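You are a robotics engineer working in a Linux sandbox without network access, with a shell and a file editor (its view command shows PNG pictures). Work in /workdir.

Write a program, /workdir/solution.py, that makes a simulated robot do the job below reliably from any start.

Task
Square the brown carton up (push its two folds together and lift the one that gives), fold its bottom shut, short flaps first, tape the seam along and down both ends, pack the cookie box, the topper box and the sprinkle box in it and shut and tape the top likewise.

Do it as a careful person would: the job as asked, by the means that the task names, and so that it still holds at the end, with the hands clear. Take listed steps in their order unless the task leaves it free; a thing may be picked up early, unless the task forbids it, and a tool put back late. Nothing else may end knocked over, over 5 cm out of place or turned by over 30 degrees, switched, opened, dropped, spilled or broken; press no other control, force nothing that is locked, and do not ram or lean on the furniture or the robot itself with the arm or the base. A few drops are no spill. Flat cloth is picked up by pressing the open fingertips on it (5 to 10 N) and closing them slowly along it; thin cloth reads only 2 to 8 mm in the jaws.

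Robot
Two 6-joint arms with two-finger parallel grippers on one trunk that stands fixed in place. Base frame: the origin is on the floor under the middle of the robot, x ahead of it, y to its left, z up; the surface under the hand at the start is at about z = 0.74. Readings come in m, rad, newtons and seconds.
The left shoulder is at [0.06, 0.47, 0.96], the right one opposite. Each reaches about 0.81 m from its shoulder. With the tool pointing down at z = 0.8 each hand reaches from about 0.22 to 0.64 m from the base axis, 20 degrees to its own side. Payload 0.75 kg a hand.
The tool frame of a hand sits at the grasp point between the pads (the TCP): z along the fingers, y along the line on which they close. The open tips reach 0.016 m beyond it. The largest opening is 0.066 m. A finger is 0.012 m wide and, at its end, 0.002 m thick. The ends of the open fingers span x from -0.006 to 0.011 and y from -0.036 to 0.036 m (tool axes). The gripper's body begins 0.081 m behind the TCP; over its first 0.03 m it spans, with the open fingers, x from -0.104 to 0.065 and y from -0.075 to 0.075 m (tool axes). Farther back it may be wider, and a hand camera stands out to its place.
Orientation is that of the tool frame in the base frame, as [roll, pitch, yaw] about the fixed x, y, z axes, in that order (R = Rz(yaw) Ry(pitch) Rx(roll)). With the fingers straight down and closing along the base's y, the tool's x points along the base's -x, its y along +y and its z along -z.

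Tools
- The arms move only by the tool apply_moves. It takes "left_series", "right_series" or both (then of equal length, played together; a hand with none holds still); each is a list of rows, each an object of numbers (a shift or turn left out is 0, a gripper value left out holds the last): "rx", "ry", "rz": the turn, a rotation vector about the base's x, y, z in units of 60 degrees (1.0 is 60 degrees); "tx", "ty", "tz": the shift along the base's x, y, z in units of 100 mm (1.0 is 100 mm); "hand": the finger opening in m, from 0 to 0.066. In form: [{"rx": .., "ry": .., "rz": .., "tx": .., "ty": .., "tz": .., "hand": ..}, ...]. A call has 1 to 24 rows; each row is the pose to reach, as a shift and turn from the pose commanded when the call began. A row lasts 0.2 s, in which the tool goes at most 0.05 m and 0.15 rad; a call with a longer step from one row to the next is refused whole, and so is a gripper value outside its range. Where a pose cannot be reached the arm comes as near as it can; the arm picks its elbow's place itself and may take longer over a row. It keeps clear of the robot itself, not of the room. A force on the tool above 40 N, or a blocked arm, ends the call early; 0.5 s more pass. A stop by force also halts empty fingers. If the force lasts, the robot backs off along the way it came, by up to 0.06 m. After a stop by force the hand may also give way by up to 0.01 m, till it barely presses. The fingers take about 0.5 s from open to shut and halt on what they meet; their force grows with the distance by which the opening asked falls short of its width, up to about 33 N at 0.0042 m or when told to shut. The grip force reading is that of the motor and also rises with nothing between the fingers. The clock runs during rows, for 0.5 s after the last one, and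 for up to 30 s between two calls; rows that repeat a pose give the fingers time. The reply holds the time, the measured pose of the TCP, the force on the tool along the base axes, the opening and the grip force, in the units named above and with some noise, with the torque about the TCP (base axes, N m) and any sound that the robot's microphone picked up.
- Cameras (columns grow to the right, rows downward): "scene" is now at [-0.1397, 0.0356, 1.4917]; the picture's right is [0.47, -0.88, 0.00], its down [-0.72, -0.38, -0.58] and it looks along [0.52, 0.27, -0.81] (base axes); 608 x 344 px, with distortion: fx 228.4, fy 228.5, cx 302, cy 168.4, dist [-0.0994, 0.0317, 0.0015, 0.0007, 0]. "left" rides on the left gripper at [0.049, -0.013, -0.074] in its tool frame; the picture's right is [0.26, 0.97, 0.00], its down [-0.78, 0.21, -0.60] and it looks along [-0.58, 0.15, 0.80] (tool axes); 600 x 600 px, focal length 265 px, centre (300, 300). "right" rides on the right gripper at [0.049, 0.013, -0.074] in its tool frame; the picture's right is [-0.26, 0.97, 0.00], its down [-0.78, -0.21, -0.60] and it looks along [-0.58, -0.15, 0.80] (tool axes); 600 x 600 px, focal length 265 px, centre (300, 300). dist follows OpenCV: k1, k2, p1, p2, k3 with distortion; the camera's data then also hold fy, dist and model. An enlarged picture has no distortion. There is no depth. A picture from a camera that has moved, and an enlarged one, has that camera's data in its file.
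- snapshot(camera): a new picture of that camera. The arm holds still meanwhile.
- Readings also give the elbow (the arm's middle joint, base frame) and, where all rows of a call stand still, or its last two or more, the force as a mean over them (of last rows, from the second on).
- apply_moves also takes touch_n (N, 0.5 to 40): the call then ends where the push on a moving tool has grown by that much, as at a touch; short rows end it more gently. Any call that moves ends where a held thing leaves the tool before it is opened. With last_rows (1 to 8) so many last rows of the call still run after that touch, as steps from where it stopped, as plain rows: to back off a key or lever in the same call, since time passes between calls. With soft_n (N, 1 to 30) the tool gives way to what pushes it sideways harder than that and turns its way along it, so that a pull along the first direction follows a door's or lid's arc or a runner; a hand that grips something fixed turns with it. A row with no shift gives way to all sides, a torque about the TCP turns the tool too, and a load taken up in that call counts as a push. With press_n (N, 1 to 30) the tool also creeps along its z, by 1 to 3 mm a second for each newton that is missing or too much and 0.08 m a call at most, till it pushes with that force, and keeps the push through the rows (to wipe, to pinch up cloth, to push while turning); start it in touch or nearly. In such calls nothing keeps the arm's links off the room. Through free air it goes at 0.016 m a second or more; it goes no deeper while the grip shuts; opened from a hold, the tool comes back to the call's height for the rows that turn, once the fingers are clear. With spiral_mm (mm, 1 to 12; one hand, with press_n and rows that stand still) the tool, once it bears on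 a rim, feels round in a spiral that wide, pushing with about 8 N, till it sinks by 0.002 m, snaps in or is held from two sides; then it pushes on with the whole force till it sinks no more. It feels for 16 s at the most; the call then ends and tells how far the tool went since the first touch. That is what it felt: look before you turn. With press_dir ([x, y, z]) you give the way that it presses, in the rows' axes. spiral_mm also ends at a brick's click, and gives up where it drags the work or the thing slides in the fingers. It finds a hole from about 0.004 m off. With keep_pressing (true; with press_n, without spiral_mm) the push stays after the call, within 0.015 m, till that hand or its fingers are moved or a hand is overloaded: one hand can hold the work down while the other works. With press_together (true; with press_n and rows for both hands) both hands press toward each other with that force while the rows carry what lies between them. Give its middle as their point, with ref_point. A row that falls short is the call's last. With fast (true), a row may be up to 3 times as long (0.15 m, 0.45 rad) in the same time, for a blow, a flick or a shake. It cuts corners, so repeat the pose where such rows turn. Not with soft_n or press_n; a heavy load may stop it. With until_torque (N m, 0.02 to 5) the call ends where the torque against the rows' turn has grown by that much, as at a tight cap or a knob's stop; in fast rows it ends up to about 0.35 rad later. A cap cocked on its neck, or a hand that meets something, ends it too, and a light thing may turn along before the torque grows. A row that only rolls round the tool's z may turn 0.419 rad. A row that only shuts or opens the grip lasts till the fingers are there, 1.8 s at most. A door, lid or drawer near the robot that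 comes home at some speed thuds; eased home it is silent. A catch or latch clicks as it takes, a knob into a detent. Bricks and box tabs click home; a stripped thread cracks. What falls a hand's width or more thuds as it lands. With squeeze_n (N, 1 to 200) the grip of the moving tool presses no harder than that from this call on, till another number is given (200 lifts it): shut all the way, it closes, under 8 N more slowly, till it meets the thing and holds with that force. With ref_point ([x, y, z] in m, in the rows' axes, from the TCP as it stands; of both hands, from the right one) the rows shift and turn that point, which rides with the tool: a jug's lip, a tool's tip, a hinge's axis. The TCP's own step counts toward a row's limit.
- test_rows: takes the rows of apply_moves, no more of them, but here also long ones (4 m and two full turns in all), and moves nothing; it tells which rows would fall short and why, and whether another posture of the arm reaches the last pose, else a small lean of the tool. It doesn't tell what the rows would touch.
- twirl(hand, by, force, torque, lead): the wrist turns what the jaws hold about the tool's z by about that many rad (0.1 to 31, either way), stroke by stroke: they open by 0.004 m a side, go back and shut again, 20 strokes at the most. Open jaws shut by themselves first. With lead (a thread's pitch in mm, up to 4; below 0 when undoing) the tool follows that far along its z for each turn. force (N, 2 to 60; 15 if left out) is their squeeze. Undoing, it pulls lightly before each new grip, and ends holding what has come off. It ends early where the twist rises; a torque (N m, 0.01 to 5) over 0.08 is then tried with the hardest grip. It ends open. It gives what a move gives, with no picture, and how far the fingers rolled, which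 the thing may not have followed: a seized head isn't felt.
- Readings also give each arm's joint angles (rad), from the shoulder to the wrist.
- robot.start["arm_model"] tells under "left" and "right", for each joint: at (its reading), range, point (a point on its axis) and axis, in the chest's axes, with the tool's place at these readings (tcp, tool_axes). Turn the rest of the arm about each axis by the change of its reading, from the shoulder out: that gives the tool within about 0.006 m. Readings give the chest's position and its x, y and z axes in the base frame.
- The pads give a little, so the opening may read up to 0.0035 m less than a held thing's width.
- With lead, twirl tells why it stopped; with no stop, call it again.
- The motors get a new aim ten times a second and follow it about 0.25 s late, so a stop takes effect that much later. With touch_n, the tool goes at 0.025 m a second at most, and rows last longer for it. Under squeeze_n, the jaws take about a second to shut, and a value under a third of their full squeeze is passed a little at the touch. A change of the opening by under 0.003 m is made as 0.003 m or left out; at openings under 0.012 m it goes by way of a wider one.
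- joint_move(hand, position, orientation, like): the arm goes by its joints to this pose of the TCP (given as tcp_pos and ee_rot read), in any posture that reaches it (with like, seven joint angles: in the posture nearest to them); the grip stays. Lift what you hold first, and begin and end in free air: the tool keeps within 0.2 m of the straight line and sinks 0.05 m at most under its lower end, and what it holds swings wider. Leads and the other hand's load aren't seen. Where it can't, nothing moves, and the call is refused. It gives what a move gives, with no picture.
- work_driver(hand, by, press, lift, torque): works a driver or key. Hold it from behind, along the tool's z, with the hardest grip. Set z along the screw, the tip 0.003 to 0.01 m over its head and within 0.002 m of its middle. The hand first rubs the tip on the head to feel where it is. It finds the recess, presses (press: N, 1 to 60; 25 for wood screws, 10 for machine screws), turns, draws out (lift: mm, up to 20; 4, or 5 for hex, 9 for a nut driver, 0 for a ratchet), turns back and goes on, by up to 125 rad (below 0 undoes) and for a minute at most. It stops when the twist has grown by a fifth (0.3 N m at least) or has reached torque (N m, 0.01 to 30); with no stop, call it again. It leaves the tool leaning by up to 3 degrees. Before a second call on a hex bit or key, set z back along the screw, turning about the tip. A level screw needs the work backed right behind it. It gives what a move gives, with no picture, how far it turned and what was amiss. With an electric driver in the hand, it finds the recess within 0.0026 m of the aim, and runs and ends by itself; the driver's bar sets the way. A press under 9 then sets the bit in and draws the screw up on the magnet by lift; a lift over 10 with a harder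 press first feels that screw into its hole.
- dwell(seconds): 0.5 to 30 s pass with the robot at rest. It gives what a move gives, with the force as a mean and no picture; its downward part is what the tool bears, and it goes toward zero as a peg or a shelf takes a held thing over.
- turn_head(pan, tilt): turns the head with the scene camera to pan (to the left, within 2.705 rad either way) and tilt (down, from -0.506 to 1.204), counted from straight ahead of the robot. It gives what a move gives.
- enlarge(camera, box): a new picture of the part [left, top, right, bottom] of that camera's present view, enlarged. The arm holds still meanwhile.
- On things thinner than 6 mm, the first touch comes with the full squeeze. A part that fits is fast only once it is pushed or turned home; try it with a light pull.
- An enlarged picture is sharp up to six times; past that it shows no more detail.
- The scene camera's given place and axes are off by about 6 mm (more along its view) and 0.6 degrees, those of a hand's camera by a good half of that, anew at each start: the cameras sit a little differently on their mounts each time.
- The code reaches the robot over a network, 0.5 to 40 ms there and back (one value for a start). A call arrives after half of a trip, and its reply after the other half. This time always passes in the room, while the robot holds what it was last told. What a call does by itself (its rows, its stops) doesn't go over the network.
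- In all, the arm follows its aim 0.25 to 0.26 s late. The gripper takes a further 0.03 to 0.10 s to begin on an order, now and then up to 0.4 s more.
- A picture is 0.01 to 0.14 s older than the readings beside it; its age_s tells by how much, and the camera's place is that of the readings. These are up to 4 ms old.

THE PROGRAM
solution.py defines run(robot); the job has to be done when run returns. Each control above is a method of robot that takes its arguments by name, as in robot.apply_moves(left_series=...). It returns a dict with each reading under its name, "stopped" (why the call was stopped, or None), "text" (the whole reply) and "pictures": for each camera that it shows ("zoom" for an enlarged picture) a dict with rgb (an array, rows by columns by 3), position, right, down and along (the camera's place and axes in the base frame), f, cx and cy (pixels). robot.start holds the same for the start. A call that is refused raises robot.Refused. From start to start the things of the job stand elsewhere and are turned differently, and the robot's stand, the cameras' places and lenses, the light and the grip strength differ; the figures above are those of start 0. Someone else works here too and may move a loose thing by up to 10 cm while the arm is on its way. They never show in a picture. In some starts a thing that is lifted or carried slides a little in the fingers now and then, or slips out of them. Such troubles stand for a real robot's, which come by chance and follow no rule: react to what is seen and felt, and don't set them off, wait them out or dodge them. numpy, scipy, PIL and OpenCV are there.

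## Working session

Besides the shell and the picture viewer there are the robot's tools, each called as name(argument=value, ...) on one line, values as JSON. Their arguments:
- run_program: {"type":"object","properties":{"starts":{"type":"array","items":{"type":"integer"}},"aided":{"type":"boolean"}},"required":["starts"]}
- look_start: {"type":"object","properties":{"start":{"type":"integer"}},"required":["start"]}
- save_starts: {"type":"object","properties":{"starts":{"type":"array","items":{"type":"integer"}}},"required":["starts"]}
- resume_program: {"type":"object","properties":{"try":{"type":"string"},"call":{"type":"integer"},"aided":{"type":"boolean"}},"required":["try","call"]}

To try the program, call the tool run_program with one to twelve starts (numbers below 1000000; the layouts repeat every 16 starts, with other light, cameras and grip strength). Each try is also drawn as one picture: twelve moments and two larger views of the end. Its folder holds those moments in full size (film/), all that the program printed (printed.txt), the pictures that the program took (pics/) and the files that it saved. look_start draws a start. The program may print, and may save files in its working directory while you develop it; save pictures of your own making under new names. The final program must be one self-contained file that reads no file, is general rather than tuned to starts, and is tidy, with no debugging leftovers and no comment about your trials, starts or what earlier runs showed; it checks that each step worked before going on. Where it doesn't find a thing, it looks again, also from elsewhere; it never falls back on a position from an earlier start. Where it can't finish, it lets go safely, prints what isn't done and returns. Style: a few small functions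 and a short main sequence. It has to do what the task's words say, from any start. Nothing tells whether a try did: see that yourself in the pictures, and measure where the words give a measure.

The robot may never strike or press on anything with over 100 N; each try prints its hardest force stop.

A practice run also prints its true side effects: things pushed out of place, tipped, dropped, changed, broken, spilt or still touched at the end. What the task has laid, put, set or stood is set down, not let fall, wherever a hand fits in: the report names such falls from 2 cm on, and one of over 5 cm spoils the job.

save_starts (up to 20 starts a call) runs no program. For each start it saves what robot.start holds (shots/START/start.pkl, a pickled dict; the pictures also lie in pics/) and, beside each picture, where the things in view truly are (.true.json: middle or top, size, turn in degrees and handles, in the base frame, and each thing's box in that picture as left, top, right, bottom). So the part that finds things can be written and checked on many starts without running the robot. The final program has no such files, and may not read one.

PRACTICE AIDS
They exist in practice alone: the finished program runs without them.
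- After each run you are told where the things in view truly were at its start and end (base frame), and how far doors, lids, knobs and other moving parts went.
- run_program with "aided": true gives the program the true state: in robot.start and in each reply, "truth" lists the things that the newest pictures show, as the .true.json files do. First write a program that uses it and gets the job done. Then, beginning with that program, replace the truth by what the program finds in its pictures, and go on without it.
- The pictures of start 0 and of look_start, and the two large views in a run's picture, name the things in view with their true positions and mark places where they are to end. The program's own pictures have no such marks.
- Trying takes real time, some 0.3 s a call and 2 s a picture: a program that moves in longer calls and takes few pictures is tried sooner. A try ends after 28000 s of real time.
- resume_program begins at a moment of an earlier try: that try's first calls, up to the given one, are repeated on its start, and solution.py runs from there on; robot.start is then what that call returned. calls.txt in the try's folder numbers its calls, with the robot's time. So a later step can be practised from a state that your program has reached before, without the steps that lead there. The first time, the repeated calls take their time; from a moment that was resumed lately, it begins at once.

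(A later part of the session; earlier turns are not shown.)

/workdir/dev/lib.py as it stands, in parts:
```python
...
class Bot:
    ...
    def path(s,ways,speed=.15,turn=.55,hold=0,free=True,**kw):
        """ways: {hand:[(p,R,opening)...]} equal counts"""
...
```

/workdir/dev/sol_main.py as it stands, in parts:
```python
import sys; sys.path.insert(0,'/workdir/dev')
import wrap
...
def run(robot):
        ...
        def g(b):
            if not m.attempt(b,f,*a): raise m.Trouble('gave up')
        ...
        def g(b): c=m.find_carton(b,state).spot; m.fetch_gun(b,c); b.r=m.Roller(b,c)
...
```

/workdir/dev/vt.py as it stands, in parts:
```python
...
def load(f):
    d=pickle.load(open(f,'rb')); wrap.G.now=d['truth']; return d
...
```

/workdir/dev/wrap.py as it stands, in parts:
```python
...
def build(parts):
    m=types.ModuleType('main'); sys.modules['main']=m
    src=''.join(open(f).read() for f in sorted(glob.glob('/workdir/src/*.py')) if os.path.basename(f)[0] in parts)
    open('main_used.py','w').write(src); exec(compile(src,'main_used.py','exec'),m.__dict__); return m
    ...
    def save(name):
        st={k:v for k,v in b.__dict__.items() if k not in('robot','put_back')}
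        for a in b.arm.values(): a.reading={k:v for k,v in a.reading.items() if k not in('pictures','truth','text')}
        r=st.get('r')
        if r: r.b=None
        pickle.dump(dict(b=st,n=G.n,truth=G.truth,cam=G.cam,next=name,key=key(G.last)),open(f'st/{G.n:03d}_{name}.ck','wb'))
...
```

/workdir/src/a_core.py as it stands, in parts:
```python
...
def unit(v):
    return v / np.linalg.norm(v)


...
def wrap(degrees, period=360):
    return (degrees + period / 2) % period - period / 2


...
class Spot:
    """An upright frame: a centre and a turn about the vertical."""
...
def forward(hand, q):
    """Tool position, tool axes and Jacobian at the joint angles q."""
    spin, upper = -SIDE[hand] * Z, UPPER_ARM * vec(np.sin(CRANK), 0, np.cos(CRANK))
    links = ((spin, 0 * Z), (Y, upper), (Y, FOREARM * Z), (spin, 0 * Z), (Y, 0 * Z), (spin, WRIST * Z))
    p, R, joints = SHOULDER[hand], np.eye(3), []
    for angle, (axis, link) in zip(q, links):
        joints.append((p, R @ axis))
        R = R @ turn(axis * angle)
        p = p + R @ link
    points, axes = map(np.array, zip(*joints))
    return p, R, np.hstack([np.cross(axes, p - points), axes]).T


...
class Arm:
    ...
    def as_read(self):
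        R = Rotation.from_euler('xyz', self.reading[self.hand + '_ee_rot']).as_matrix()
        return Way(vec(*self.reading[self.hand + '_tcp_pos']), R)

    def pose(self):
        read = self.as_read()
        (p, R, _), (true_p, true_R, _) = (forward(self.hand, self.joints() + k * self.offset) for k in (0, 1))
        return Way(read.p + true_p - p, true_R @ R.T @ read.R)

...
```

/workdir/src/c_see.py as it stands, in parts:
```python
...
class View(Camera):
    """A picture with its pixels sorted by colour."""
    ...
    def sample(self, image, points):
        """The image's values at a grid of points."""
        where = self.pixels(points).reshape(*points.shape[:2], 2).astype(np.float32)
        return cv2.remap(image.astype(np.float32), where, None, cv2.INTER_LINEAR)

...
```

run_program(starts=[22,25,26,28,31,24], aided=true)

```text
start 22: the program ran to its end; ended at 94 s after 59 calls; force stops 0; side effects: none; picture: runs/061_start22/film.png
truly, at the start (base frame, m): cookie box middle [0.72, 0.322, 0.759], turned -143.0 degrees; brown carton inside top [0.422, 0.075, 0.818], turned -98.0 degrees; topper box middle [0.686, 0.15, 0.757], turned 50.0 degrees; sprinkle box middle [0.633, -0.189, 0.758], turned 139.0 degrees; brown carton left bottom flap middle [0.387, 0.115, 0.748], turned to 0.0 degrees (shut 90.0, open 0.0); brown carton front bottom flap middle [0.378, 0.081, 0.742], turned to 0.0 degrees (shut 90.0, open 0.0); brown carton left wall middle [0.468, 0.104, 0.748], turned to 2.0 degrees (shut 90.0, open 0.0); brown carton back bottom flap middle [0.358, -0.067, 0.751], turned to 0.0 degrees (shut 90.0, open 0.0); brown carton back wall middle [0.443, -0.079, 0.751], turned to 178.0 degrees (shut 90.0, open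 0.0); brown carton left top flap middle [0.55, 0.093, 0.748], turned to 0.0 degrees (shut 90.0, open 0.0); brown carton front top flap middle [0.549, 0.058, 0.742], turned to 0.0 degrees (shut 90.0, open 0.0); brown carton back top flap middle [0.529, -0.091, 0.751], turned to 0.0 degrees (shut 90.0, open 0.0); red tape gun middle [0.532, -0.335, 0.769], turned 8.0 degrees
truly, at the end (base frame, m): cookie box middle [0.615, 0.41, 0.759], turned -144.0 degrees; brown carton inside top [0.422, 0.075, 0.818], turned -98.0 degrees; topper box middle [0.686, 0.15, 0.757], turned 50.0 degrees; sprinkle box middle [0.633, -0.189, 0.758], turned 139.0 degrees; brown carton left top flap middle [0.55, 0.093, 0.748], turned to 0.0 degrees (shut 90.0, open 0.0); brown carton front top flap middle [0.549, 0.058, 0.742], turned to 0.0 degrees (shut 90.0, open 0.0); brown carton left wall middle [0.468, 0.104, 0.748], turned to 2.0 degrees (shut 90.0, open 0.0); brown carton left bottom flap middle [0.387, 0.115, 0.748], turned to 0.0 degrees (shut 90.0, open 0.0); carton leaflet middle [0.86, 0.035, 0.873], turned -87.0 degrees; brown carton front bottom flap middle [0.378, 0.081, 0.742], turned to 0.0 degrees (shut 90.0, open 0.0); small dropper bottle middle [0.408, -0.529, 0.773], turned -115.0 degrees; brown carton back top flap middle [0.529, -0.091, 0.751], turned to 0.0 degrees (shut 90.0, open 0.0); brown carton back wall middle [0.443, -0.079, 0.751], turned to 178.0 degrees (shut 90.0, open 0.0); small dropper bottle middle [0.448, -0.571, 0.773], turned -90.0 degrees; brown carton right top flap middle [0.52, -0.125, 0.744], turned to -0.0 degrees (shut 90.0, open 0.0); small dropper bottle middle [0.408, -0.613, 0.773], turned -65.0 degrees
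truly, parts that move: brown carton left bottom flap turns from 90 (shut) to 0 (open) degrees: 0 at the start, 0 to 0 on the way, 0 at the end; brown carton front bottom flap turns from 90 (shut) to 0 (open) degrees: 0 at the start, 0 to 0 on the way, 0 at the end; brown carton left wall turns from 90 (shut) to 0 (open) degrees: 2 at the start, 2 to 2 on the way, 2 at the end; brown carton back bottom flap turns from 90 (shut) to 0 (open) degrees: 0 at the start, 0 to 0 on the way, 0 at the end; brown carton back wall turns from 90 (shut) to 0 (open) degrees: 178 at the start, 178 to 178 on the way, 178 at the end; brown carton left top flap turns from 90 (shut) to 0 (open) degrees: 0 at the start, 0 to 0 on the way, 0 at the end; brown carton front top flap turns from 90 (shut) to 0 (open) degrees: 0 at the start, 0 to 0 on the way, 0 at the end; brown carton back top flap turns from 90 (shut) to 0 (open) degrees: 0 at the start, 0 to 0 on the way, 0 at the end
  !! 51 None {'left hand out of reach, approached as far as the arm can': "row 6 (row 6: the arm can't take that pose from this posture; short by 0.012 m and 0.017 rad)"}
  !! 57 None {'left hand out of reach, approached as far as the arm can': "row 6 (row 6: the arm can't take that pose from this posture; short by 0.006 m and 0.0 rad)"}
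  !! 58 None {'left hand out of reach, approached as far as the arm can': "row 3 (row 3: the arm can't take that pose from this posture; short by 0.019 m and 0.017 rad)"}
FAILED open Trouble('gave up') ['g:8'] rt 226

start 25: the program ran to its end; ended at 581 s after 360 calls; force stops 0; side effects: none; picture: runs/061_start25/film.png
truly, at the start (base frame, m): brown carton middle [0.403, 0.156, 0.742], turned -79.0 degrees; cookie box middle [0.357, 0.359, 0.759], turned -105.0 degrees; brown carton inside top [0.362, 0.148, 0.818], turned -79.0 degrees; topper box middle [0.617, 0.263, 0.757], turned 78.0 degrees; sprinkle box middle [0.537, -0.159, 0.758], turned 6.0 degrees; brown carton back bottom flap middle [0.347, -0.008, 0.751], turned to 0.0 degrees (shut 90.0, open 0.0); brown carton left wall middle [0.397, 0.19, 0.748], turned to 2.0 degrees (shut 90.0, open 0.0); brown carton back wall middle [0.432, 0.009, 0.751], turned to 178.0 degrees (shut 90.0, open 0.0); brown carton left bottom flap middle [0.316, 0.174, 0.748], turned to 0.0 degrees (shut 90.0, open 0.0); brown carton left top flap middle [0.478, 0.206, 0.748], turned to 0.0 degrees (shut 90.0, open 0.0); brown carton front bottom flap middle [0.319, 0.139, 0.742], turned to 0.0 degrees (shut 90.0, open 0.0); brown carton front top flap middle [0.488, 0.172, 0.742], turned to 0.0 degrees (shut 90.0, open 0.0); brown carton back top flap middle [0.517, 0.025, 0.751], turned to 0.0 degrees (shut 90.0, open 0.0); red tape gun middle [0.456, -0.324, 0.769], turned 4.0 degrees
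truly, at the end (base frame, m): brown carton middle [0.463, -0.121, 0.79], turned 141.0 degrees; cookie box middle [0.477, -0.019, 0.766], turned 51.0 degrees; topper box middle [0.528, -0.067, 0.762], turned 50.0 degrees; small dropper bottle middle [0.358, -0.529, 0.773], turned -115.0 degrees; red tape gun middle [0.461, -0.333, 0.769], turned 2.0 degrees; small dropper bottle middle [0.398, -0.571, 0.773], turned -90.0 degrees; small dropper bottle middle [0.358, -0.613, 0.773], turned -65.0 degrees; small dropper bottle middle [0.398, -0.655, 0.773], turned -115.0 degrees; small dropper bottle middle [0.358, -0.697, 0.773], turned -90.0 degrees; brown carton front top flap middle [0.488, -0.091, 0.838], turned to 90.0 degrees (shut 90.0, open 0.0); colour holder middle [0.468, -0.655, 0.753], turned -90.0 degrees; small dropper bottle middle [0.398, -0.739, 0.773], turned -65.0 degrees; brown carton left top flap middle [0.569, -0.108, 0.834], turned to 90.7 degrees (shut 90.0, open 0.0)
truly, parts that move: brown carton back bottom flap turns from 90 (shut) to 0 (open) degrees: 0 at the start, 0 to 90.6 on the way, 90 at the end; brown carton left wall turns from 90 (shut) to 0 (open) degrees: 2 at the start, 2 to 135 on the way, 90 at the end; brown carton back wall turns from 90 (shut) to 0 (open) degrees: 178 at the start, 45 to 178 on the way, 90 at the end; brown carton left bottom flap turns from 90 (shut) to 0 (open) degrees: 0 at the start, -2.6 to 154 on the way, 89.7 at the end; brown carton left top flap turns from 90 (shut) to 0 (open) degrees: 0 at the start, 0 to 150.8 on the way, 90.7 at the end; brown carton front bottom flap turns from 90 (shut) to 0 (open) degrees: 0 at the start, -0.1 to 90.6 on the way, 90 at the end; brown carton front top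 flap turns from 90 (shut) to 0 (open) degrees: 0 at the start, -93.1 to 90.4 on the way, 90 at the end; brown carton back top flap turns from 90 (shut) to 0 (open) degrees: 0 at the start, -91.8 to 90.3 on the way, 90.3 at the end
stop before end call 360 rt 1764

start 26: the program ran to its end; ended at 496 s after 294 calls; force stops 0; side effects: order carton back top is still touched; order carton front top is still touched; picture: runs/061_start26/film.png
truly, at the start (base frame, m): brown carton middle [0.392, 0.167, 0.742], turned 1.0 degrees; cookie box middle [0.547, 0.383, 0.759], turned -126.0 degrees; brown carton inside top [0.392, 0.125, 0.818], turned 1.0 degrees; topper box middle [0.391, 0.394, 0.757], turned -60.0 degrees; sprinkle box middle [0.551, -0.141, 0.758], turned 77.0 degrees; brown carton left top flap middle [0.356, 0.249, 0.748], turned to 0.0 degrees (shut 90.0, open 0.0); brown carton front top flap middle [0.391, 0.253, 0.742], turned to 0.0 degrees (shut 90.0, open 0.0); brown carton left wall middle [0.356, 0.167, 0.748], turned to 2.0 degrees (shut 90.0, open 0.0); brown carton back top flap middle [0.541, 0.255, 0.751], turned to 0.0 degrees (shut 90.0, open 0.0); brown carton left bottom flap middle [0.357, 0.084, 0.748], turned to 0.0 degrees (shut 90.0, open 0.0); brown carton front bottom flap middle [0.392, 0.081, 0.742], turned to 0.1 degrees (shut 90.0, open 0.0); brown carton back wall middle [0.541, 0.169, 0.751], turned to 178.0 degrees (shut 90.0, open 0.0); brown carton back bottom flap middle [0.542, 0.082, 0.751], turned to 0.0 degrees (shut 90.0, open 0.0); red tape gun middle [0.445, -0.318, 0.769], turned 0.0 degrees
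truly, at the end (base frame, m): brown carton middle [0.455, -0.125, 0.79], turned 139.0 degrees; cookie box middle [0.474, -0.028, 0.766], turned 49.0 degrees; topper box middle [0.53, -0.074, 0.763], turned -132.0 degrees; brown carton right top flap middle [0.451, -0.022, 0.834], turned to 89.6 degrees (shut 90.0, open 0.0); brown carton right wall middle [0.423, 0.004, 0.79], turned to 92.2 degrees (shut 90.0, open 0.0); brown carton front top flap middle [0.48, -0.096, 0.839], turned to 88.3 degrees (shut 90.0, open 0.0); brown carton back top flap middle [0.535, -0.042, 0.839], turned to 88.1 degrees (shut 90.0, open 0.0); red tape gun middle [0.467, -0.299, 0.769], turned -24.0 degrees; brown carton right bottom flap middle [0.451, -0.022, 0.745], turned to 89.7 degrees (shut 90.0, open 0.0); brown carton back wall middle [0.56, -0.013, 0.79], turned to 87.8 degrees (shut 90.0, open 0.0); brown carton front bottom flap middle [0.48, -0.096, 0.742], turned to 90.0 degrees (shut 90.0, open 0.0); brown carton back bottom flap middle [0.535, -0.042, 0.742], turned to 90.0 degrees (shut 90.0, open 0.0); brown carton left top flap middle [0.564, -0.116, 0.834], turned to 90.1 degrees (shut 90.0, open 0.0); brown carton left bottom flap middle [0.564, -0.116, 0.745], turned to 89.7 degrees (shut 90.0, open 0.0); brown carton left wall middle [0.592, -0.142, 0.79], turned to 92.2 degrees (shut 90.0, open 0.0); small dropper bottle middle [0.358, -0.529, 0.773], turned -115.0 degrees
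truly, parts that move: brown carton left top flap turns from 90 (shut) to 0 (open) degrees: 0 at the start, -1 to 149.5 on the way, 90.1 at the end; brown carton front top flap turns from 90 (shut) to 0 (open) degrees: 0 at the start, -90.8 to 90.5 on the way, 88.3 at the end; brown carton left wall turns from 90 (shut) to 0 (open) degrees: 2 at the start, 2 to 135 on the way, 92.2 at the end; brown carton back top flap turns from 90 (shut) to 0 (open) degrees: 0 at the start, -90.7 to 90.3 on the way, 88.1 at the end; brown carton left bottom flap turns from 90 (shut) to 0 (open) degrees: 0 at the start, -1.7 to 155.2 on the way, 89.7 at the end; brown carton front bottom flap turns from 90 (shut) to 0 (open) degrees: 0.1 at the start, -0.5 to 90.4 on the way, 90 at the end; brown carton back wall turns from 90 (shut) to 0 (open) degrees: 178 at the start, 45 to 178 on the way, 87.8 at the end; brown carton back bottom flap turns from 90 (shut) to 0 (open) degrees: 0 at the start, 0 to 90.5 on the way, 90 at the end
  !! 293 stopped in row 9 (right hand): the held thing left the tool; the commanded pose is now the measured one {}
FAILED gun2 Trouble('stopped in row 9 (right hand): the held thing left the tool; the commanded pose is now the measured one') ['g:11', 'fetch_gun:1113', 'go:258', 'move: rt 1435

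start 28: the program ran to its end; ended at 573 s after 354 calls; force stops 0; side effects: none; picture: runs/061_start28/film.png
truly, at the start (base frame, m): cookie box middle [0.378, 0.411, 0.759], turned -59.0 degrees; brown carton inside top [0.441, 0.164, 0.818], turned -118.0 degrees; topper box middle [0.621, 0.362, 0.757], turned -39.0 degrees; sprinkle box middle [0.548, -0.12, 0.758], turned 45.0 degrees; brown carton back wall middle [0.409, 0.011, 0.751], turned to 178.0 degrees (shut 90.0, open 0.0); brown carton back bottom flap middle [0.333, 0.051, 0.751], turned to 0.0 degrees (shut 90.0, open 0.0); brown carton back top flap middle [0.486, -0.028, 0.751], turned to 0.0 degrees (shut 90.0, open 0.0); brown carton left bottom flap middle [0.422, 0.214, 0.748], turned to 0.0 degrees (shut 90.0, open 0.0); brown carton front bottom flap middle [0.402, 0.184, 0.742], turned to 0.0 degrees (shut 90.0, open 0.0); brown carton left wall middle [0.495, 0.175, 0.748], turned to 2.0 degrees (shut 90.0, open 0.0); brown carton front top flap middle [0.555, 0.104, 0.742], turned to 0.0 degrees (shut 90.0, open 0.0); red tape gun middle [0.438, -0.314, 0.769], turned 18.0 degrees; brown carton left top flap middle [0.568, 0.137, 0.748], turned to 0.0 degrees (shut 90.0, open 0.0)
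truly, at the end (base frame, m): brown carton middle [0.446, -0.126, 0.79], turned 138.0 degrees; cookie box middle [0.471, -0.028, 0.766], turned -133.0 degrees; topper box middle [0.526, -0.076, 0.763], turned -134.0 degrees; small dropper bottle middle [0.358, -0.529, 0.773], turned -115.0 degrees; small dropper bottle middle [0.398, -0.571, 0.773], turned -90.0 degrees; red tape gun middle [0.449, -0.316, 0.769], turned 17.0 degrees; small dropper bottle middle [0.358, -0.613, 0.773], turned -65.0 degrees; small dropper bottle middle [0.398, -0.655, 0.773], turned -115.0 degrees; small dropper bottle middle [0.358, -0.697, 0.773], turned -90.0 degrees; brown carton front top flap middle [0.471, -0.097, 0.838], turned to 90.2 degrees (shut 90.0, open 0.0); colour holder middle [0.468, -0.655, 0.753], turned -90.0 degrees; brown carton left top flap middle [0.555, -0.119, 0.834], turned to 90.0 degrees (shut 90.0, open 0.0); small dropper bottle middle [0.398, -0.739, 0.773], turned -65.0 degrees
truly, parts that move: brown carton back wall turns from 90 (shut) to 0 (open) degrees: 178 at the start, 45 to 178 on the way, 87.8 at the end; brown carton back bottom flap turns from 90 (shut) to 0 (open) degrees: 0 at the start, 0 to 90.5 on the way, 90 at the end; brown carton back top flap turns from 90 (shut) to 0 (open) degrees: 0 at the start, -93.3 to 90.3 on the way, 90.3 at the end; brown carton left bottom flap turns from 90 (shut) to 0 (open) degrees: 0 at the start, -1.9 to 155.8 on the way, 89.7 at the end; brown carton front bottom flap turns from 90 (shut) to 0 (open) degrees: 0 at the start, -1 to 90.5 on the way, 90 at the end; brown carton left wall turns from 90 (shut) to 0 (open) degrees: 2 at the start, 2 to 135 on the way, 92.2 at the end; brown carton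 front top flap turns from 90 (shut) to 0 (open) degrees: 0 at the start, -91.5 to 90.3 on the way, 90.2 at the end; brown carton left top flap turns from 90 (shut) to 0 (open) degrees: 0 at the start, 0 to 149 on the way, 90 at the end
stop before end call 354 rt 1589

start 31: the program ran to its end; ended at 551 s after 335 calls; force stops 0; side effects: order carton back top is still touched; tape gun is still touched; picture: runs/061_start31/film.png
truly, at the start (base frame, m): brown carton middle [0.443, 0.106, 0.742], turned -83.0 degrees; cookie box middle [0.398, 0.35, 0.759], turned 34.0 degrees; brown carton inside top [0.402, 0.101, 0.818], turned -83.0 degrees; topper box middle [0.6, 0.415, 0.757], turned 54.0 degrees; sprinkle box middle [0.66, -0.223, 0.758], turned 99.0 degrees; brown carton back bottom flap middle [0.376, -0.053, 0.751], turned to 0.0 degrees (shut 90.0, open 0.0); brown carton back wall middle [0.462, -0.043, 0.751], turned to 178.0 degrees (shut 90.0, open 0.0); brown carton front bottom flap middle [0.358, 0.095, 0.742], turned to 0.0 degrees (shut 90.0, open 0.0); brown carton left bottom flap middle [0.357, 0.131, 0.748], turned to 0.0 degrees (shut 90.0, open 0.0); brown carton left wall middle [0.439, 0.141, 0.748], turned to 2.0 degrees (shut 90.0, open 0.0); brown carton back top flap middle [0.548, -0.032, 0.751], turned to 0.0 degrees (shut 90.0, open 0.0); brown carton front top flap middle [0.529, 0.117, 0.742], turned to 0.0 degrees (shut 90.0, open 0.0); brown carton left top flap middle [0.521, 0.151, 0.748], turned to 0.0 degrees (shut 90.0, open 0.0); red tape gun middle [0.451, -0.331, 0.769], turned 11.0 degrees; carton leaflet middle [0.758, 0.076, 0.873], turned -78.0 degrees
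truly, at the end (base frame, m): brown carton middle [0.454, -0.124, 0.79], turned 140.0 degrees; cookie box middle [0.47, -0.032, 0.766], turned -130.0 degrees; topper box middle [0.525, -0.077, 0.763], turned -131.0 degrees; brown carton back top flap middle [0.532, -0.039, 0.838], turned to 90.3 degrees (shut 90.0, open 0.0); brown carton left top flap middle [0.563, -0.113, 0.834], turned to 90.5 degrees (shut 90.0, open 0.0); brown carton front top flap middle [0.479, -0.095, 0.838], turned to 90.3 degrees (shut 90.0, open 0.0); red tape gun middle [0.311, 0.1, 0.898], turned -42.0 degrees; brown carton back wall middle [0.557, -0.01, 0.79], turned to 87.9 degrees (shut 90.0, open 0.0); brown carton right top flap middle [0.448, -0.021, 0.834], turned to 90.0 degrees (shut 90.0, open 0.0); brown carton back bottom flap middle [0.532, -0.039, 0.742], turned to 90.0 degrees (shut 90.0, open 0.0); brown carton left wall middle [0.591, -0.138, 0.79], turned to 92.1 degrees (shut 90.0, open 0.0); brown carton left bottom flap middle [0.563, -0.113, 0.745], turned to 89.7 degrees (shut 90.0, open 0.0); brown carton front bottom flap middle [0.479, -0.095, 0.742], turned to 90.0 degrees (shut 90.0, open 0.0); brown carton right bottom flap middle [0.448, -0.021, 0.745], turned to 89.7 degrees (shut 90.0, open 0.0); brown carton right wall middle [0.42, 0.005, 0.79], turned to 92.1 degrees (shut 90.0, open 0.0); carton leaflet middle [0.758, 0.076, 0.873], turned -78.0 degrees
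truly, parts that move: brown carton back bottom flap turns from 90 (shut) to 0 (open) degrees: 0 at the start, 0 to 90.5 on the way, 90 at the end; brown carton back wall turns from 90 (shut) to 0 (open) degrees: 178 at the start, 45 to 178 on the way, 87.9 at the end; brown carton front bottom flap turns from 90 (shut) to 0 (open) degrees: 0 at the start, -0.6 to 90.5 on the way, 90 at the end; brown carton left bottom flap turns from 90 (shut) to 0 (open) degrees: 0 at the start, -3.1 to 155.6 on the way, 89.7 at the end; brown carton left wall turns from 90 (shut) to 0 (open) degrees: 2 at the start, 2 to 135 on the way, 92.1 at the end; brown carton back top flap turns from 90 (shut) to 0 (open) degrees: 0 at the start, -90.7 to 90.3 on the way, 90.3 at the end; brown carton front top flap turns from 90 (shut) to 0 (open) degrees: 0 at the start, -92.3 to 90.5 on the way, 90.3 at the end; brown carton left top flap turns from 90 (shut) to 0 (open) degrees: 0 at the start, 0 to 150.4 on the way, 90.5 at the end
FAILED near2 Trouble('the roller has left the face of the carton') ['g:17', 'tape_near_end:1253', 'roll:1190'] rt 1656

start 24: the program ran to its end; ended at 190 s after 115 calls; force stops 1, the hardest at 40 N; side effects: order carton left is still touched; tape gun is still touched; picture: runs/061_start24/film.png
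truly, at the start (base frame, m): cookie box middle [0.437, 0.342, 0.759], turned 0.0 degrees; brown carton inside top [0.381, 0.14, 0.818], turned -90.0 degrees; topper box middle [0.613, 0.227, 0.757], turned -118.0 degrees; sprinkle box middle [0.621, -0.114, 0.758], turned -77.0 degrees; brown carton back bottom flap middle [0.337, -0.01, 0.751], turned to 0.0 degrees (shut 90.0, open 0.0); brown carton back wall middle [0.423, -0.01, 0.751], turned to 178.0 degrees (shut 90.0, open 0.0); brown carton back top flap middle [0.509, -0.01, 0.751], turned to 0.0 degrees (shut 90.0, open 0.0); brown carton front bottom flap middle [0.337, 0.14, 0.742], turned to 0.0 degrees (shut 90.0, open 0.0); brown carton left bottom flap middle [0.34, 0.175, 0.748], turned to 0.0 degrees (shut 90.0, open 0.0); brown carton left wall middle [0.423, 0.175, 0.748], turned to 2.0 degrees (shut 90.0, open 0.0); brown carton left top flap middle [0.505, 0.175, 0.748], turned to 0.0 degrees (shut 90.0, open 0.0); red tape gun middle [0.452, -0.321, 0.769], turned 10.0 degrees
truly, at the end (base frame, m): brown carton middle [0.457, -0.103, 0.864], turned 10.0 degrees; cookie box middle [0.52, 0.34, 0.759], turned 0.0 degrees; brown carton inside top [0.443, -0.027, 0.906], turned 10.0 degrees; sprinkle box middle [0.561, -0.185, 0.758], turned -81.0 degrees; red tape gun middle [0.661, -0.156, 0.867], turned 168.0 degrees; brown carton left bottom flap middle [0.374, -0.041, 0.906], turned to 93.8 degrees (shut 90.0, open 0.0); brown carton back bottom flap middle [0.437, 0.045, 0.95], turned to 7.1 degrees (shut 90.0, open 0.0); brown carton left wall middle [0.336, -0.046, 0.864], turned to 87.4 degrees (shut 90.0, open 0.0); brown carton back wall middle [0.436, 0.049, 0.864], turned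 to 92.6 degrees (shut 90.0, open 0.0); brown carton left top flap middle [0.336, -0.046, 0.782], turned to -0.0 degrees (shut 90.0, open 0.0); brown carton back top flap middle [0.436, 0.049, 0.778], turned to 0.5 degrees (shut 90.0, open 0.0); brown carton front bottom flap middle [0.452, -0.077, 0.94], turned to 42.6 degrees (shut 90.0, open 0.0); brown carton right bottom flap middle [0.519, -0.012, 0.906], turned to 93.3 degrees (shut 90.0, open 0.0); brown carton right wall middle [0.557, -0.007, 0.864], turned to 87.4 degrees (shut 90.0, open 0.0); brown carton right top flap middle [0.556, -0.007, 0.782], turned to 0.2 degrees (shut 90.0, open 0.0); brown carton front top flap middle [0.457, -0.103, 0.778], turned to 0.2 degrees (shut 90.0, open 0.0)
truly, parts that move: brown carton back bottom flap turns from 90 (shut) to 0 (open) degrees: 0 at the start, 0 to 7.2 on the way, 7.1 at the end; brown carton back wall turns from 90 (shut) to 0 (open) degrees: 178 at the start, 45 to 178 on the way, 92.6 at the end; brown carton back top flap turns from 90 (shut) to 0 (open) degrees: 0 at the start, -10.2 to 0.8 on the way, 0.5 at the end; brown carton front bottom flap turns from 90 (shut) to 0 (open) degrees: 0 at the start, -0.2 to 84.5 on the way, 42.6 at the end; brown carton left bottom flap turns from 90 (shut) to 0 (open) degrees: 0 at the start, -0.2 to 155.5 on the way, 93.8 at the end; brown carton left wall turns from 90 (shut) to 0 (open) degrees: 2 at the start, 2 to 135 on the way, 87.4 at the end; brown carton left top flap turns from 90 (shut) to 0 (open) degrees: 0 at the start, 0 to 0 on the way, -0 at the end; brown carton front top flap turns from 90 (shut) to 0 (open) degrees: 0 at the start, 0 to 6.1 on the way, 0.2 at the end
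  !! 111 None {'right hand out of reach, approached as far as the arm can': 'row 9 (row 9: joint 2 at its end (1 is at the shoulder); short by 0.009 m and 0.017 rad)'}
  !! 114 stopped in row 2 (right hand): the force on the tool passed its limit at 40 N (the readings are from after the stop); th {}
FAILED far Trouble('stopped in row 2 (right hand): the force on the tool passed its limit at 40 N (the readings are from after the stop); the commanded pose is now the me rt 541
```

```bash
cd /workdir; grep -h "tape@" runs/061_start*/log.txt | cut -c1-170; grep -h " tip@\|roll@" runs/061_start*/log.txt | awk '{printf "%s %s %s | ", $2,$3,$4}'; echo; echo "--- 22"; grep "pressed\|drawn\|??" runs/061_start22/log.txt | sed 's/Bw178.*t90//' | cut -c1-110 | head -12;  echo "--- 24"; sed -n '/== swing/,$p' runs/061_start24/log.txt | cut -c1-150 | head -24; echo "--- 26"; sed -n '/== gun2/,$p' runs/061_start26/log.txt | cut -c1-170;  echo "--- 31"; sed -n '/== near2/,$p' runs/061_start31/log.txt | cut -c1-150
```

```text
 see[170] tape@right far [0 4 7 8 8 7 8 9 10] near[-7 -6 -4 -5 -4 -4 -4 -2 -5] seam[41 43 47 48 51 52 52 54 56 56 57 59]
 see[359] tape@right far [11 14 7 7 8 8 9 10 12] near[11 10 8 10 12 10 10 11 12] seam[55 54 54 56 55 56 56 57 57 59 59 60]
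 see[181] tape@right far [9 11 10 12 12 13 14 15 18] near[8 14 15 17 19 16 20 19 23] seam[42 44 46 48 49 49 51 51 53 54 54 54]
 see[169] tape@right far [1 5 8 8 8 9 10 11 11] near[-1 0 0 6 7 7 10 8 14] seam[46 45 47 47 48 49 49 51 52 51 52 53]
 see[353] tape@right far [14 14 12 11 11 12 13 14 17] near[6 5 6 6 6 6 6 7 17] seam[50 50 51 52 51 51 51 52 53 53 54 54]
 see[174] tape@right far [0 1 3 11 14 15 13 16 16] near[0 1 0 6 11 12 11 12 12] seam[42 44 47 47 48 49 49 50 51 51 53 0]
roll@left 1.7 q0.97 | tip@left [0 0] | roll@right -1.0 q0.99 | tip@right [3 4] | roll@left 0.6 q0.98 | tip@left [0 3] | roll@right -1.0 q0.99 | tip@right [-2 2] | roll@left -3.5 q0.97 | tip@left [-3 0] | roll@right 1.3 q0.99 | tip@right [0 8] | roll@left 0.1 q0.91 | tip@left [-1 1] | roll@right 0.4 q0.98 | tip@right [-3 8] | roll@left -1.1 q0.98 | tip@left [-1 4] | roll@right 0.6 q0.98 | tip@right [1 5] | roll@left 0.6 q0.98 | tip@left [0 5] | roll@right 0.4 q0.89 | tip@right [0 1] | 
--- 22
[24 31s] pressed: lw2 c=[453 -6 745] y34 t89 l[-4 1 -11]w0 
  ?? 25 left sing [ 0.173  0.837  1.375  0.147  0.196 -0.176] [0.687 0.355 0.789]
[25 34s] drawn: lw2 c=[453 -6 745] y2 t90 l[-7 4 -11]w0 
  ?? 26 left sing [ 0.063  0.642  1.789  1.76   0.104 -1.874] [0.614 0.415 0.789]
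[30 42s] pressed:  l[-6 3 -11]w0 
  ?? 31 left sing [ 0.456  1.001  1.109  0.026  0.194 -0.03 ] [0.68  0.165 0.784]
[31 44s] drawn:  l[-131 110 12]w0 
  ?? 32 left sing [ 0.28   0.21   2.201  2.199  0.168 -2.329] [0.502 0.315 0.884]
[36 53s] pressed:  l[-5 5 -15]w0 
  ?? 37 left sing [ 0.454  1.004  1.117  0.028  0.182 -0.032] [0.679 0.167 0.78 ]
[37 55s] drawn:  l[-130 108 13]w0 
  ?? 38 left sing [ 0.277  0.218  2.209  2.263  0.178 -2.395] [0.501 0.317 0.88 ]
--- 24
== swing call 70 t=122 rt=338
 see[71] carton tucked [370 -3] -90 skew1 fl1,-2 q0.98 err[-2 -2]-0.2
[71 122s] tucked: lb94 lw89 rb94 rw89 c=[372 -1 864] y-90 t0 
  ?? 72 right wrist 0.592 [ 0.294 -0.003  1.04 ]
 see[78] carton tucked [395 8] -27 skew5 fl-0,-2 q0.93 err[-5 -1]0.7
[78 134s] tucked: Bw93 lb94 lw87 c=[399 9 864] y-27 t0 
== shut_bottom call 78 t=134 rt=370
 see[79] carton tucked [396 9] -27 skew5 fl1,-3 q0.93 err[-3 0]0.1
[79 134s] tucked: Bw93 lb94 lw87 c=[399 9 864] y-27 t0 
[83 144s] left shut: Bb7 Bt-3 Bw93 fb7 ft6 lb94 lw87 rb94 rw87 c=[394 1 864] y-27 t0 l[-26 -26 3]w0 r[3 5 -2]w4 
[87 151s] right shut: Bb7 Bw93 fb84 ft6 lb109 lw87 rb93 rw87 c=[362 -57 864] y-18 t0 l[7 -6 19]w0 r[7 6 24]w0 
[88 154s] slid: Bb7 Bw88 fb78 ft4 lb101 lw92 rb93 rw92 c=[432 -90 864] y-17 t0 l[6 -6 19]w0 r[3 3 17]w0 
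[92 160s] held: Bb7 Bw89 fb43 ft1 lb94 lw91 rb93 rw91 c=[430 -98 864] y-17 t0 l[5 -4 10]w60 
== gun call 92 t=160 rt=444
 see[93] carton bottom shut [427 -98] -16 skew-1 fl-0,-0 q0.81 err[-3 0]1.3
[93 160s] bottom shut: Bb7 Bw89 fb43 ft1 lb94 lw91 rb93 rw91 c=[430 -98 864] y-17 t0 l[5 -4 10]w60 
[100 170s] gun gripped: Bb7 Bw89 fb43 ft1 lb94 lw91 c=[430 -98 864] y-17 t0 l[5 -4 12]w60 r[0 1 1]w23 
[101 173s] reared: Bb7 Bw89 fb43 ft1 lb94 lw91 rb93 rw91 c=[430 -98 864] y-17 t0 l[5 -5 12]w60 r[0 0 2]w22 
== far call 102 t=176 rt=486
 see[109] roller err[-9 -7] -5 0 q0.77
[109] felt top [85 62 -35] true[71 -103 53] cant[-16 -1] lag[-2 1 -3] sh[0 -45 -5] Tq0.43 w21.9 c[2 45 0]15 g[-48 -1 -8] 
  ?? 111 right wrist 0.588 [ 0.682 -0.16   1.06 ]
  !! 111 None {'right hand out of reach, approached as far as the arm can': 'row 9 (row 9: joint 2 at its end (1 is at the shoulder); short by 0.009 m
  ?? 112 right wrist 0.628 [ 0.734 -0.175  0.946]
--- 26
== gun2 call 284 t=483 rt=1391
 see[285] carton top shut [504 -61] -40 skew0 fl-0,0 q0.97 err[-4 8]1.3
[285 483s] top shut: Bb90 Bt90 Bw88 fb90 ft90 lb90 lt90 lw92 rb90 rt90 rw92 c=[508 -69 790] y-41 t0 l[-4 -3 0]w60 
[292 493s] gun gripped: Bb90 Bt90 Bw88 fb90 ft90 lt90 rb90 rt90 rw92 c=[507 -69 790] y-41 t0 l[-4 -3 0]w60 r[0 -1 1]w23 
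  !! 293 stopped in row 9 (right hand): the held thing left the tool; the commanded pose is now the measured one {}
FAILED gun2 Trouble('stopped in row 9 (right hand): the held thing left the tool; the commanded pose is now the measured one') ['g:11', 'fetch_gun:1113', 'go:258', 'move:
[293 496s] fail: Bb90 Bt88 Bw88 fb90 ft88 lb90 lt90 rb90 rt90 rw92 c=[508 -69 790] y-41 t0 l[0 0 0]w60 r[0 0 0]w0 
--- 31
== near2 call 320 t=536 rt=1606
 see[328] roller err[0 5] -0 1 q0.75
[328] felt top [-90 62 80] true[-85 -10 62] cant[0 0] lag[2 -3 -3] sh[-5 -15 5] Tq-0.18 w21.7 c[1 -7 0]-1 g[-35 0 -9] 
[334] roll [-125 37 80] true[-125 -1 35] cant[-2 0] lag[-22 -2 -7] sh[-35 -5 -5] Tq0.51 w21.7 c[1 -7 0]-1 g[-35 0 -8] 
FAILED near2 Trouble('the roller has left the face of the carton') ['g:17', 'tape_near_end:1253', 'roll:1190']
[334 551s] fail: Bb90 Bt90 Bw88 fb90 ft90 lb90 lt90 lw92 rb90 rt90 c=[506 -67 790] y-40 t0 l[4 4 -7]w0 r[-23 7 -5]w22 
```

View /workdir/runs/061_start25/film.png

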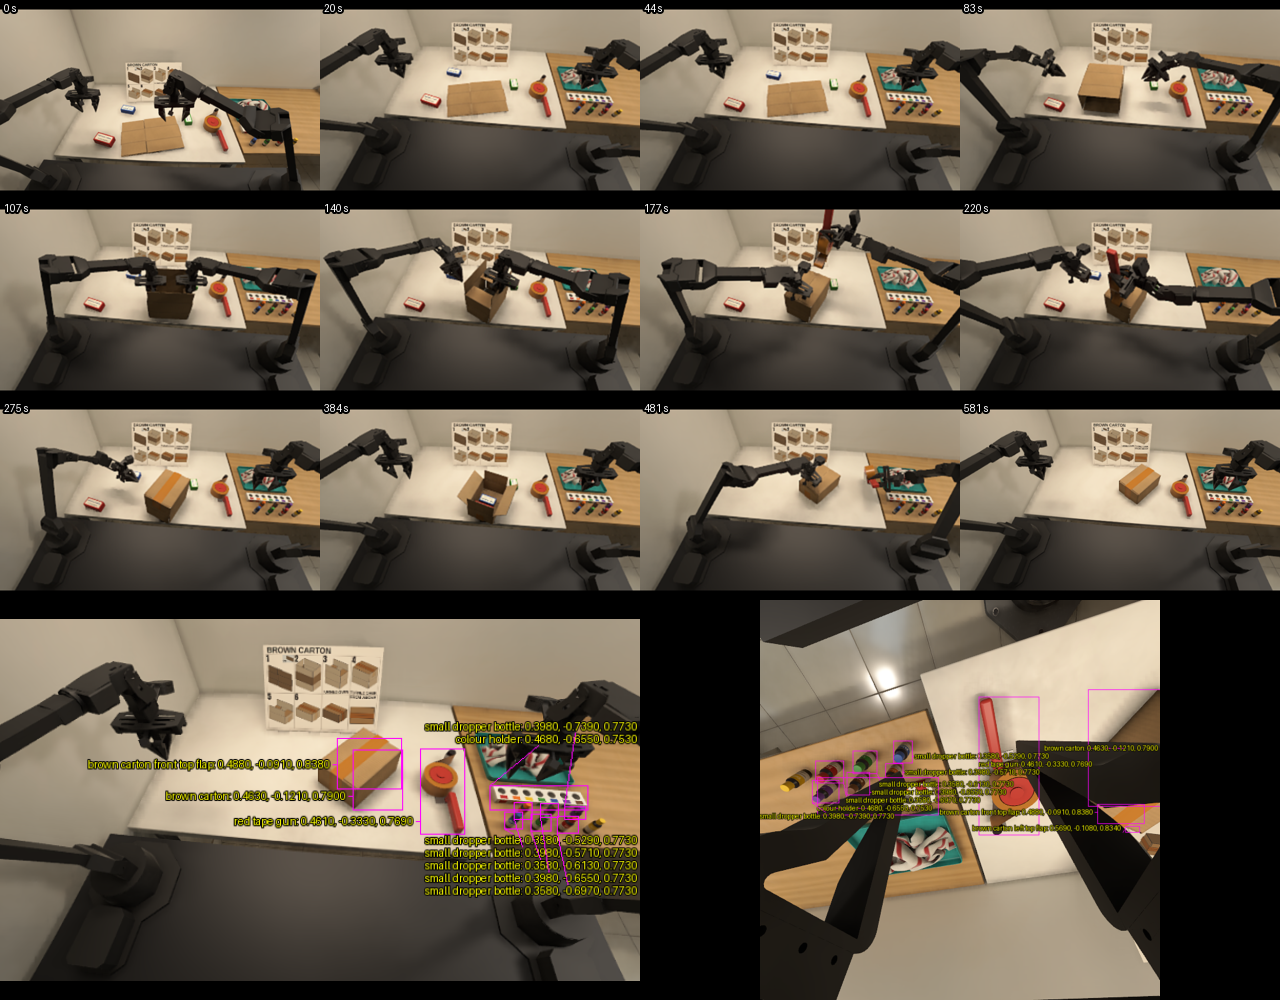

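```bash
cd /workdir; f() { sed -n "/== $2 /,/== $3 /p" runs/061_start$1/log.txt | grep "$4" | sed 's/ w2[0-9.]* c\[[^]]*\]-\?[0-9]*//; s/cant/c/' | cut -c1-120; }; for s in 25 26 28 31; do echo "-- $s near"; f $s near flip "true\|snap"; done; for s in 25 31; do echo "-- $s far"; f $s far near "true\|snap" | head -11; done; grep -h "left shut" runs/056*/log.txt runs/06*/log.txt | sed 's/.*left shut//' | grep -v "Bt9\|Bt8" | cut -c1-110 | head -20
```

```text
-- 25 near
  !! 139 None {'heard': 'snap'}
[144] felt top [-90 62 80] true[-77 -9 60] c[-2 0] lag[2 0 -2] sh[-2 -4 0] Tq-0.56 g[-34 5 -3] 
  !! 151 None {'heard': 'snap, rip'}
[151] roll [-125 37 80] true[-126 -3 34] c[-3 0] lag[-2 -1 2] sh[-17 3 6] Tq0.68 snap, rip g[-35 4 -2] 
[152] roll [-125 20 80] true[-125 -10 17] c[-4 1] lag[-1 1 0] sh[-15 3 6] Tq0.55 g[-35 3 -1] 
[153] roll [-125 5 80] true[-125 -11 3] c[-4 1] lag[0 2 0] sh[-14 3 6] Tq0.63 rip g[-35 2 -1] 
  !! 157 None {'heard': 'snap'}
[157] cut [-130 5 30] true[-130 -12 -2] c[-2 4] lag[3 2 2] sh[-9 3 6] Tq0.59 snap g[-38 -8 -1] 
-- 26 near
  !! 150 None {'heard': 'snap'}
[155] felt top [-90 62 80] true[-92 0 56] c[1 0] lag[2 1 -1] sh[-11 -7 -9] Tq-0.67 g[-41 5 -4] 
[162] roll [-125 37 80] true[-128 -4 28] c[1 1] lag[-1 3 6] sh[-13 -7 -4] Tq0.62 rip g[-42 5 -4] 
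[163] roll [-125 20 80] true[-128 -4 15] c[0 0] lag[0 2 1] sh[-12 -7 -4] Tq0.49 rip g[-41 4 -3] 
[164] roll [-125 5 80] true[-128 -2 2] c[0 0] lag[0 1 -1] sh[-12 -7 -4] Tq0.47 rip g[-41 4 -4] 
[168] cut [-130 5 30] true[-132 -6 -7] c[1 1] lag[3 2 2] sh[-11 -7 -4] Tq0.64 g[-43 -1 -6] 
  !! 169 None {'heard': 'snap'}
-- 28 near
  !! 139 None {'heard': 'snap'}
[143] felt top [-90 62 80] true[-78 2 63] c[2 0] lag[-1 1 -1] sh[-4 0 0] Tq-0.46 rip g[-36 -6 -13] 
[150] roll [-125 37 80] true[-122 -7 38] c[0 0] lag[-2 -1 -1] sh[-13 -6 4] Tq0.80 rip g[-36 -8 -12] 
[151] roll [-125 20 80] true[-123 -23 15] c[-4 0] lag[-4 3 0] sh[-11 -6 4] Tq0.65 rip g[-38 -8 -9] 
[152] roll [-125 5 80] true[-123 -36 -1] c[-8 1] lag[-3 3 0] sh[-8 -6 4] Tq0.68 g[-39 -9 -5] 
  !! 156 None {'heard': 'snap'}
[156] cut [-130 5 30] true[-126 -14 0] c[1 0] lag[2 3 0] sh[2 -6 4] Tq0.76 snap g[-43 -11 -12] 
-- 31 near
  !! 141 None {'heard': 'snap'}
[147] felt top [-90 62 80] true[-82 0 60] c[0 0] lag[2 1 -2] sh[-6 -4 -3] Tq-0.62 g[-36 1 -8] 
[155] roll [-125 37 80] true[-124 -8 31] c[-4 0] lag[-4 -1 -4] sh[-16 -4 0] Tq0.60 g[-36 -2 -5] 
[156] roll [-125 20 80] true[-123 -30 4] c[-9 2] lag[-7 2 0] sh[-12 -4 0] Tq0.60 g[-37 -4 -1] 
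[157] roll [-125 5 80] true[-121 -33 -16] c[-10 2] lag[-4 3 0] sh[-5 -4 0] Tq0.67 g[-38 -6 -1] 
[161] cut [-130 5 30] true[-133 -1 -8] c[1 0] lag[2 -1 -4] sh[3 -4 0] Tq0.52 g[-38 -12 -9] 
  !! 163 None {'heard': 'snap'}
-- 25 far
[108] felt top [85 62 -35] true[85 -48 61] c[-1 0] lag[1 1 -2] sh[0 -45 4] Tq0.55 g[-53 -9 -8] 
[114] roll [125 2 -52] true[125 3 3] c[1 0] lag[3 0 -6] sh[-2 6 4] Tq-0.79 rip g[-56 -6 -8] 
[115] roll [125 35 -52] true[124 -2 20] c[1 1] lag[4 4 5] sh[-5 6 4] Tq-0.89 rip g[-55 -3 -8] 
[116] far top [125 50 -49] true[121 -2 33] c[1 1] lag[4 4 6] sh[-8 6 4] Tq-0.83 g[-54 -3 -8] 
[117] far top [125 62 -49] true[121 1 42] c[0 1] lag[3 2 4] sh[-13 6 4] Tq-0.97 rip g[-53 -1 -8] 
[118] far top [125 74 -49] true[120 1 52] c[0 1] lag[3 3 5] sh[-16 6 4] Tq-1.05 g[-52 1 -8] 
[119] far top [125 86 -49] true[111 4 68] c[0 0] lag[11 1 -1] sh[-18 6 4] Tq-0.27 rip g[-52 2 -8] 
[126] felt top [85 62 0] true[82 10 62] c[0 -2] lag[3 0 -2] sh[-8 6 10] Tq0.15 g[-43 -8 -8] 
[128] roll [85 62 0] true[92 -3 61] c[0 -1] lag[-1 2 1] sh[0 -4 10] Tq0.42 rip g[-43 -9 -7] 
[129] roll [99 62 0] true[102 -2 61] c[0 0] lag[2 -2 0] sh[-2 -4 9] Tq0.37 g[-43 -8 -7] 
[130] roll [65 62 0] true[76 -9 61] c[-1 1] lag[-7 4 0] sh[-2 -4 9] Tq0.19 rip g[-43 -9 -6] 
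-- 31 far
[114] felt top [85 62 -35] true[84 -40 61] c[-1 -1] lag[0 2 -1] sh[0 -45 4] Tq0.50 g[-49 -6 -15] 
[120] roll [125 2 -52] true[124 7 1] c[1 -1] lag[6 -1 -7] sh[1 3 4] Tq-0.61 g[-51 -1 -15] 
[121] roll [125 35 -52] true[119 3 11] c[1 1] lag[11 2 3] sh[-5 3 4] Tq-0.74 g[-48 4 -14] 
[122] far top [125 50 -49] true[116 4 22] c[1 0] lag[9 2 2] sh[-17 3 4] Tq-0.68 rip g[-46 7 -15] 
[123] far top [125 62 -49] true[113 8 29] c[0 0] lag[6 1 3] sh[-26 3 4] Tq-1.04 rip g[-45 9 -15] 
  !! 127 None {'heard': 'snap, rip'}
[128] felt top [85 62 0] true[71 11 61] c[0 -2] lag[0 0 -3] sh[-17 3 13] Tq0.15 snap, rip g[-40 -6 -13] 
[130] roll [85 62 0] true[91 -3 60] c[0 -1] lag[-6 4 0] sh[-1 -4 13] Tq0.27 rip g[-40 -6 -13] 
[131] roll [99 62 0] true[93 -2 60] c[1 0] lag[0 0 1] sh[-6 -4 12] Tq0.36 g[-40 -5 -13] 
[132] roll [65 62 0] true[69 -5 61] c[0 0] lag[-9 3 0] sh[-6 -4 11] Tq0.23 rip g[-40 -5 -12] 
[133] roll [30 62 0] true[34 -5 61] c[-1 0] lag[-9 3 0] sh[-6 -4 11] Tq0.24 rip g[-41 -5 -12] 
: Bb90 Bw92 fb1 lb94 lw88 rb94 rw88 c=[372 15 864] y-17 t0 l[-6 -5 0]F[-1 -3 -12]w0 r[1 0 -1]F[0 0 -1]w2 
: Bb90 Bw91 lb94 lw89 rb94 rw89 c=[366 29 864] y-20 t0 l[-2 -4 0]F[1 -4 -13]w0 r[-2 0 -5]F[0 0 -4]w3 
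: Bb90 Bt2 Bw91 fb-2 ft5 lb93 lw89 rb92 rw89 c=[373 43 864] y-19 t0 l[-1 -4 6]F[-1 0 -6]w0 r[-1 2 -8]F[1 3 -7]
: Bb87 Bt1 Bw92 ft2 lb94 lt1 lw88 rb94 rw88 c=[374 15 864] y-17 t0 l[1 0 3]F[-1 2 -8]w0 r[1 -1 0]F[0 -1 0]w2 
: Bb88 Bt2 Bw92 fb1 lb94 lw88 rb95 rw88 c=[372 11 864] y-17 t0 l[-1 -2 5]F[-1 1 -7]w0 r[1 0 2]F[0 -1 2]w3 
: Bb90 Bw91 lb94 lt1 lw89 rb94 rw89 c=[372 11 864] y-28 t0 l[-2 -2 2]w0 r[0 1 0]w2 
: Bb90 Bw91 ft1 lb94 lt1 lw89 rb94 rw89 c=[378 9 864] y-27 t0 l[1 -2 1]w0 r[-1 -1 -1]w2 
: Bb90 Bt1 Bw90 lb94 lt1 lw90 rb94 rw90 c=[372 17 864] y-27 t0 l[-1 -2 2]w0 r[-1 1 1]w2 
: Bb90 Bt2 Bw92 fb-1 ft-2 lb94 lw88 rb94 rw88 c=[363 21 864] y-28 t0 l[-1 -2 2]w0 r[-2 -1 -7]w2 
: Bb90 Bw92 ft2 lb94 lw88 rb93 rw88 c=[394 13 864] y-25 t0 l[-6 -4 0]w0 r[2 0 -5]w2 
: Bb90 Bw92 lb93 lw88 rb94 rw88 c=[375 12 864] y-27 t0 l[-5 -3 0]w0 r[-1 -1 0]w2 
: Bb7 Bt-3 Bw93 fb7 ft6 lb94 lw87 rb94 rw87 c=[394 1 864] y-27 t0 l[-26 -26 3]w0 r[3 5 -2]w4 
: Bb90 Bw91 fb1 ft1 lb93 lw89 rb93 rw89 c=[372 11 864] y-27 t0 l[-4 -2 1]w0 r[1 1 3]w2 
: Bb90 Bt1 Bw92 lb94 lw88 rb94 rw88 c=[376 11 864] y-25 t0 l[-3 -1 1]w0 r[1 0 -3]w2 
: Bb90 Bt1 Bw92 lb94 lw88 rb93 rw88 c=[373 9 864] y-29 t0 l[-6 -4 -2]w0 r[-2 0 -5]w2 
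: Bb90 Bt1 Bw92 lb94 lw88 rb94 rw88 c=[374 11 864] y-29 t0 l[-5 -3 1]w0 r[0 -1 -4]w2 
```

```bash
cd /workdir; cat > dev/w1.py <<'EOF'
# rectified views of the walls from the inspection pictures: w1.py run...
import sys,glob,pickle,cv2,numpy as np,os
sys.path.insert(0,'/workdir/dev'); import wrap; os.chdir('/tmp'); m=wrap.build('abcdefg'); os.chdir('/workdir')
from PIL import Image
rows=[]
for pat in sys.argv[1:]:
  for r in sorted(glob.glob('runs/'+pat)):
    for f in sorted(glob.glob(r+'/see/*near*_r.pkl')+glob.glob(r+'/see/*tape*_r.pkl')):
        n=int(os.path.basename(f)[:3]); g=glob.glob(r+'/see/%03d_*_z.pkl'%(n-2))
        if not g: continue
        d=pickle.load(open(f,'rb')); z=pickle.load(open(g[0],'rb')); c=m.Spot(*d['at']['carton'])
        a=m.Arm('right',d['read']); a.offset=d['off']['right']; read,true=a.as_read(),a.pose(); R=true.R@read.R.T; p=d['pic']
        vr=m.View({**p,'position':true.p+R@(p['position']-read.p),**{k:R@p[k] for k in('right','down','along')}},d['mount']['right']); vz=m.View(z['pic'],z['mount']['scene'])
        ys=np.arange(-.085,.085,.001); out=[]
        for v,P in((vz,[(-m.END,0,h) for h in np.arange(-.055,.05,.001)]),(vz,[(x,0,m.LID) for x in np.arange(-.113,.113,.001)]),(vr,[(m.END,0,h) for h in np.arange(.05,-.055,-.001)])):
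            pts=c.c+(np.array(P)[None]+ys[::-1,None,None]*m.Y)@c.R.T; im=v.sample(v.picture['rgb'],pts); im=im/np.median(im[20:40].reshape(-1,3),0)*(170,150,120)
            t=v.sample(v.tint@m.unit(m.TINTS[m.TAPE]-m.TINTS[m.CARD]),pts); im=np.clip((im-im.mean(-1,keepdims=True))*1.6+im.mean(-1,keepdims=True),0,255)
            out+=[im,np.full((170,2,3),255)]
        im=np.hstack(out).astype('uint8').copy(); im[:8,55]=im[:8,385]=255; cv2.putText(im,r[-7:]+' %d'%n,(112,12),0,.4,(0,0,255)); rows.append(np.pad(im,((0,2),(0,0),(0,0))))
while len(rows)%3: rows.append(rows[0]*0)
Image.fromarray(np.vstack([np.hstack(rows[i:i+3]) for i in range(0,len(rows),3)])).save('v/a.png')
EOF
python dev/w1.py '061_*'
```

```text
(no output)
```

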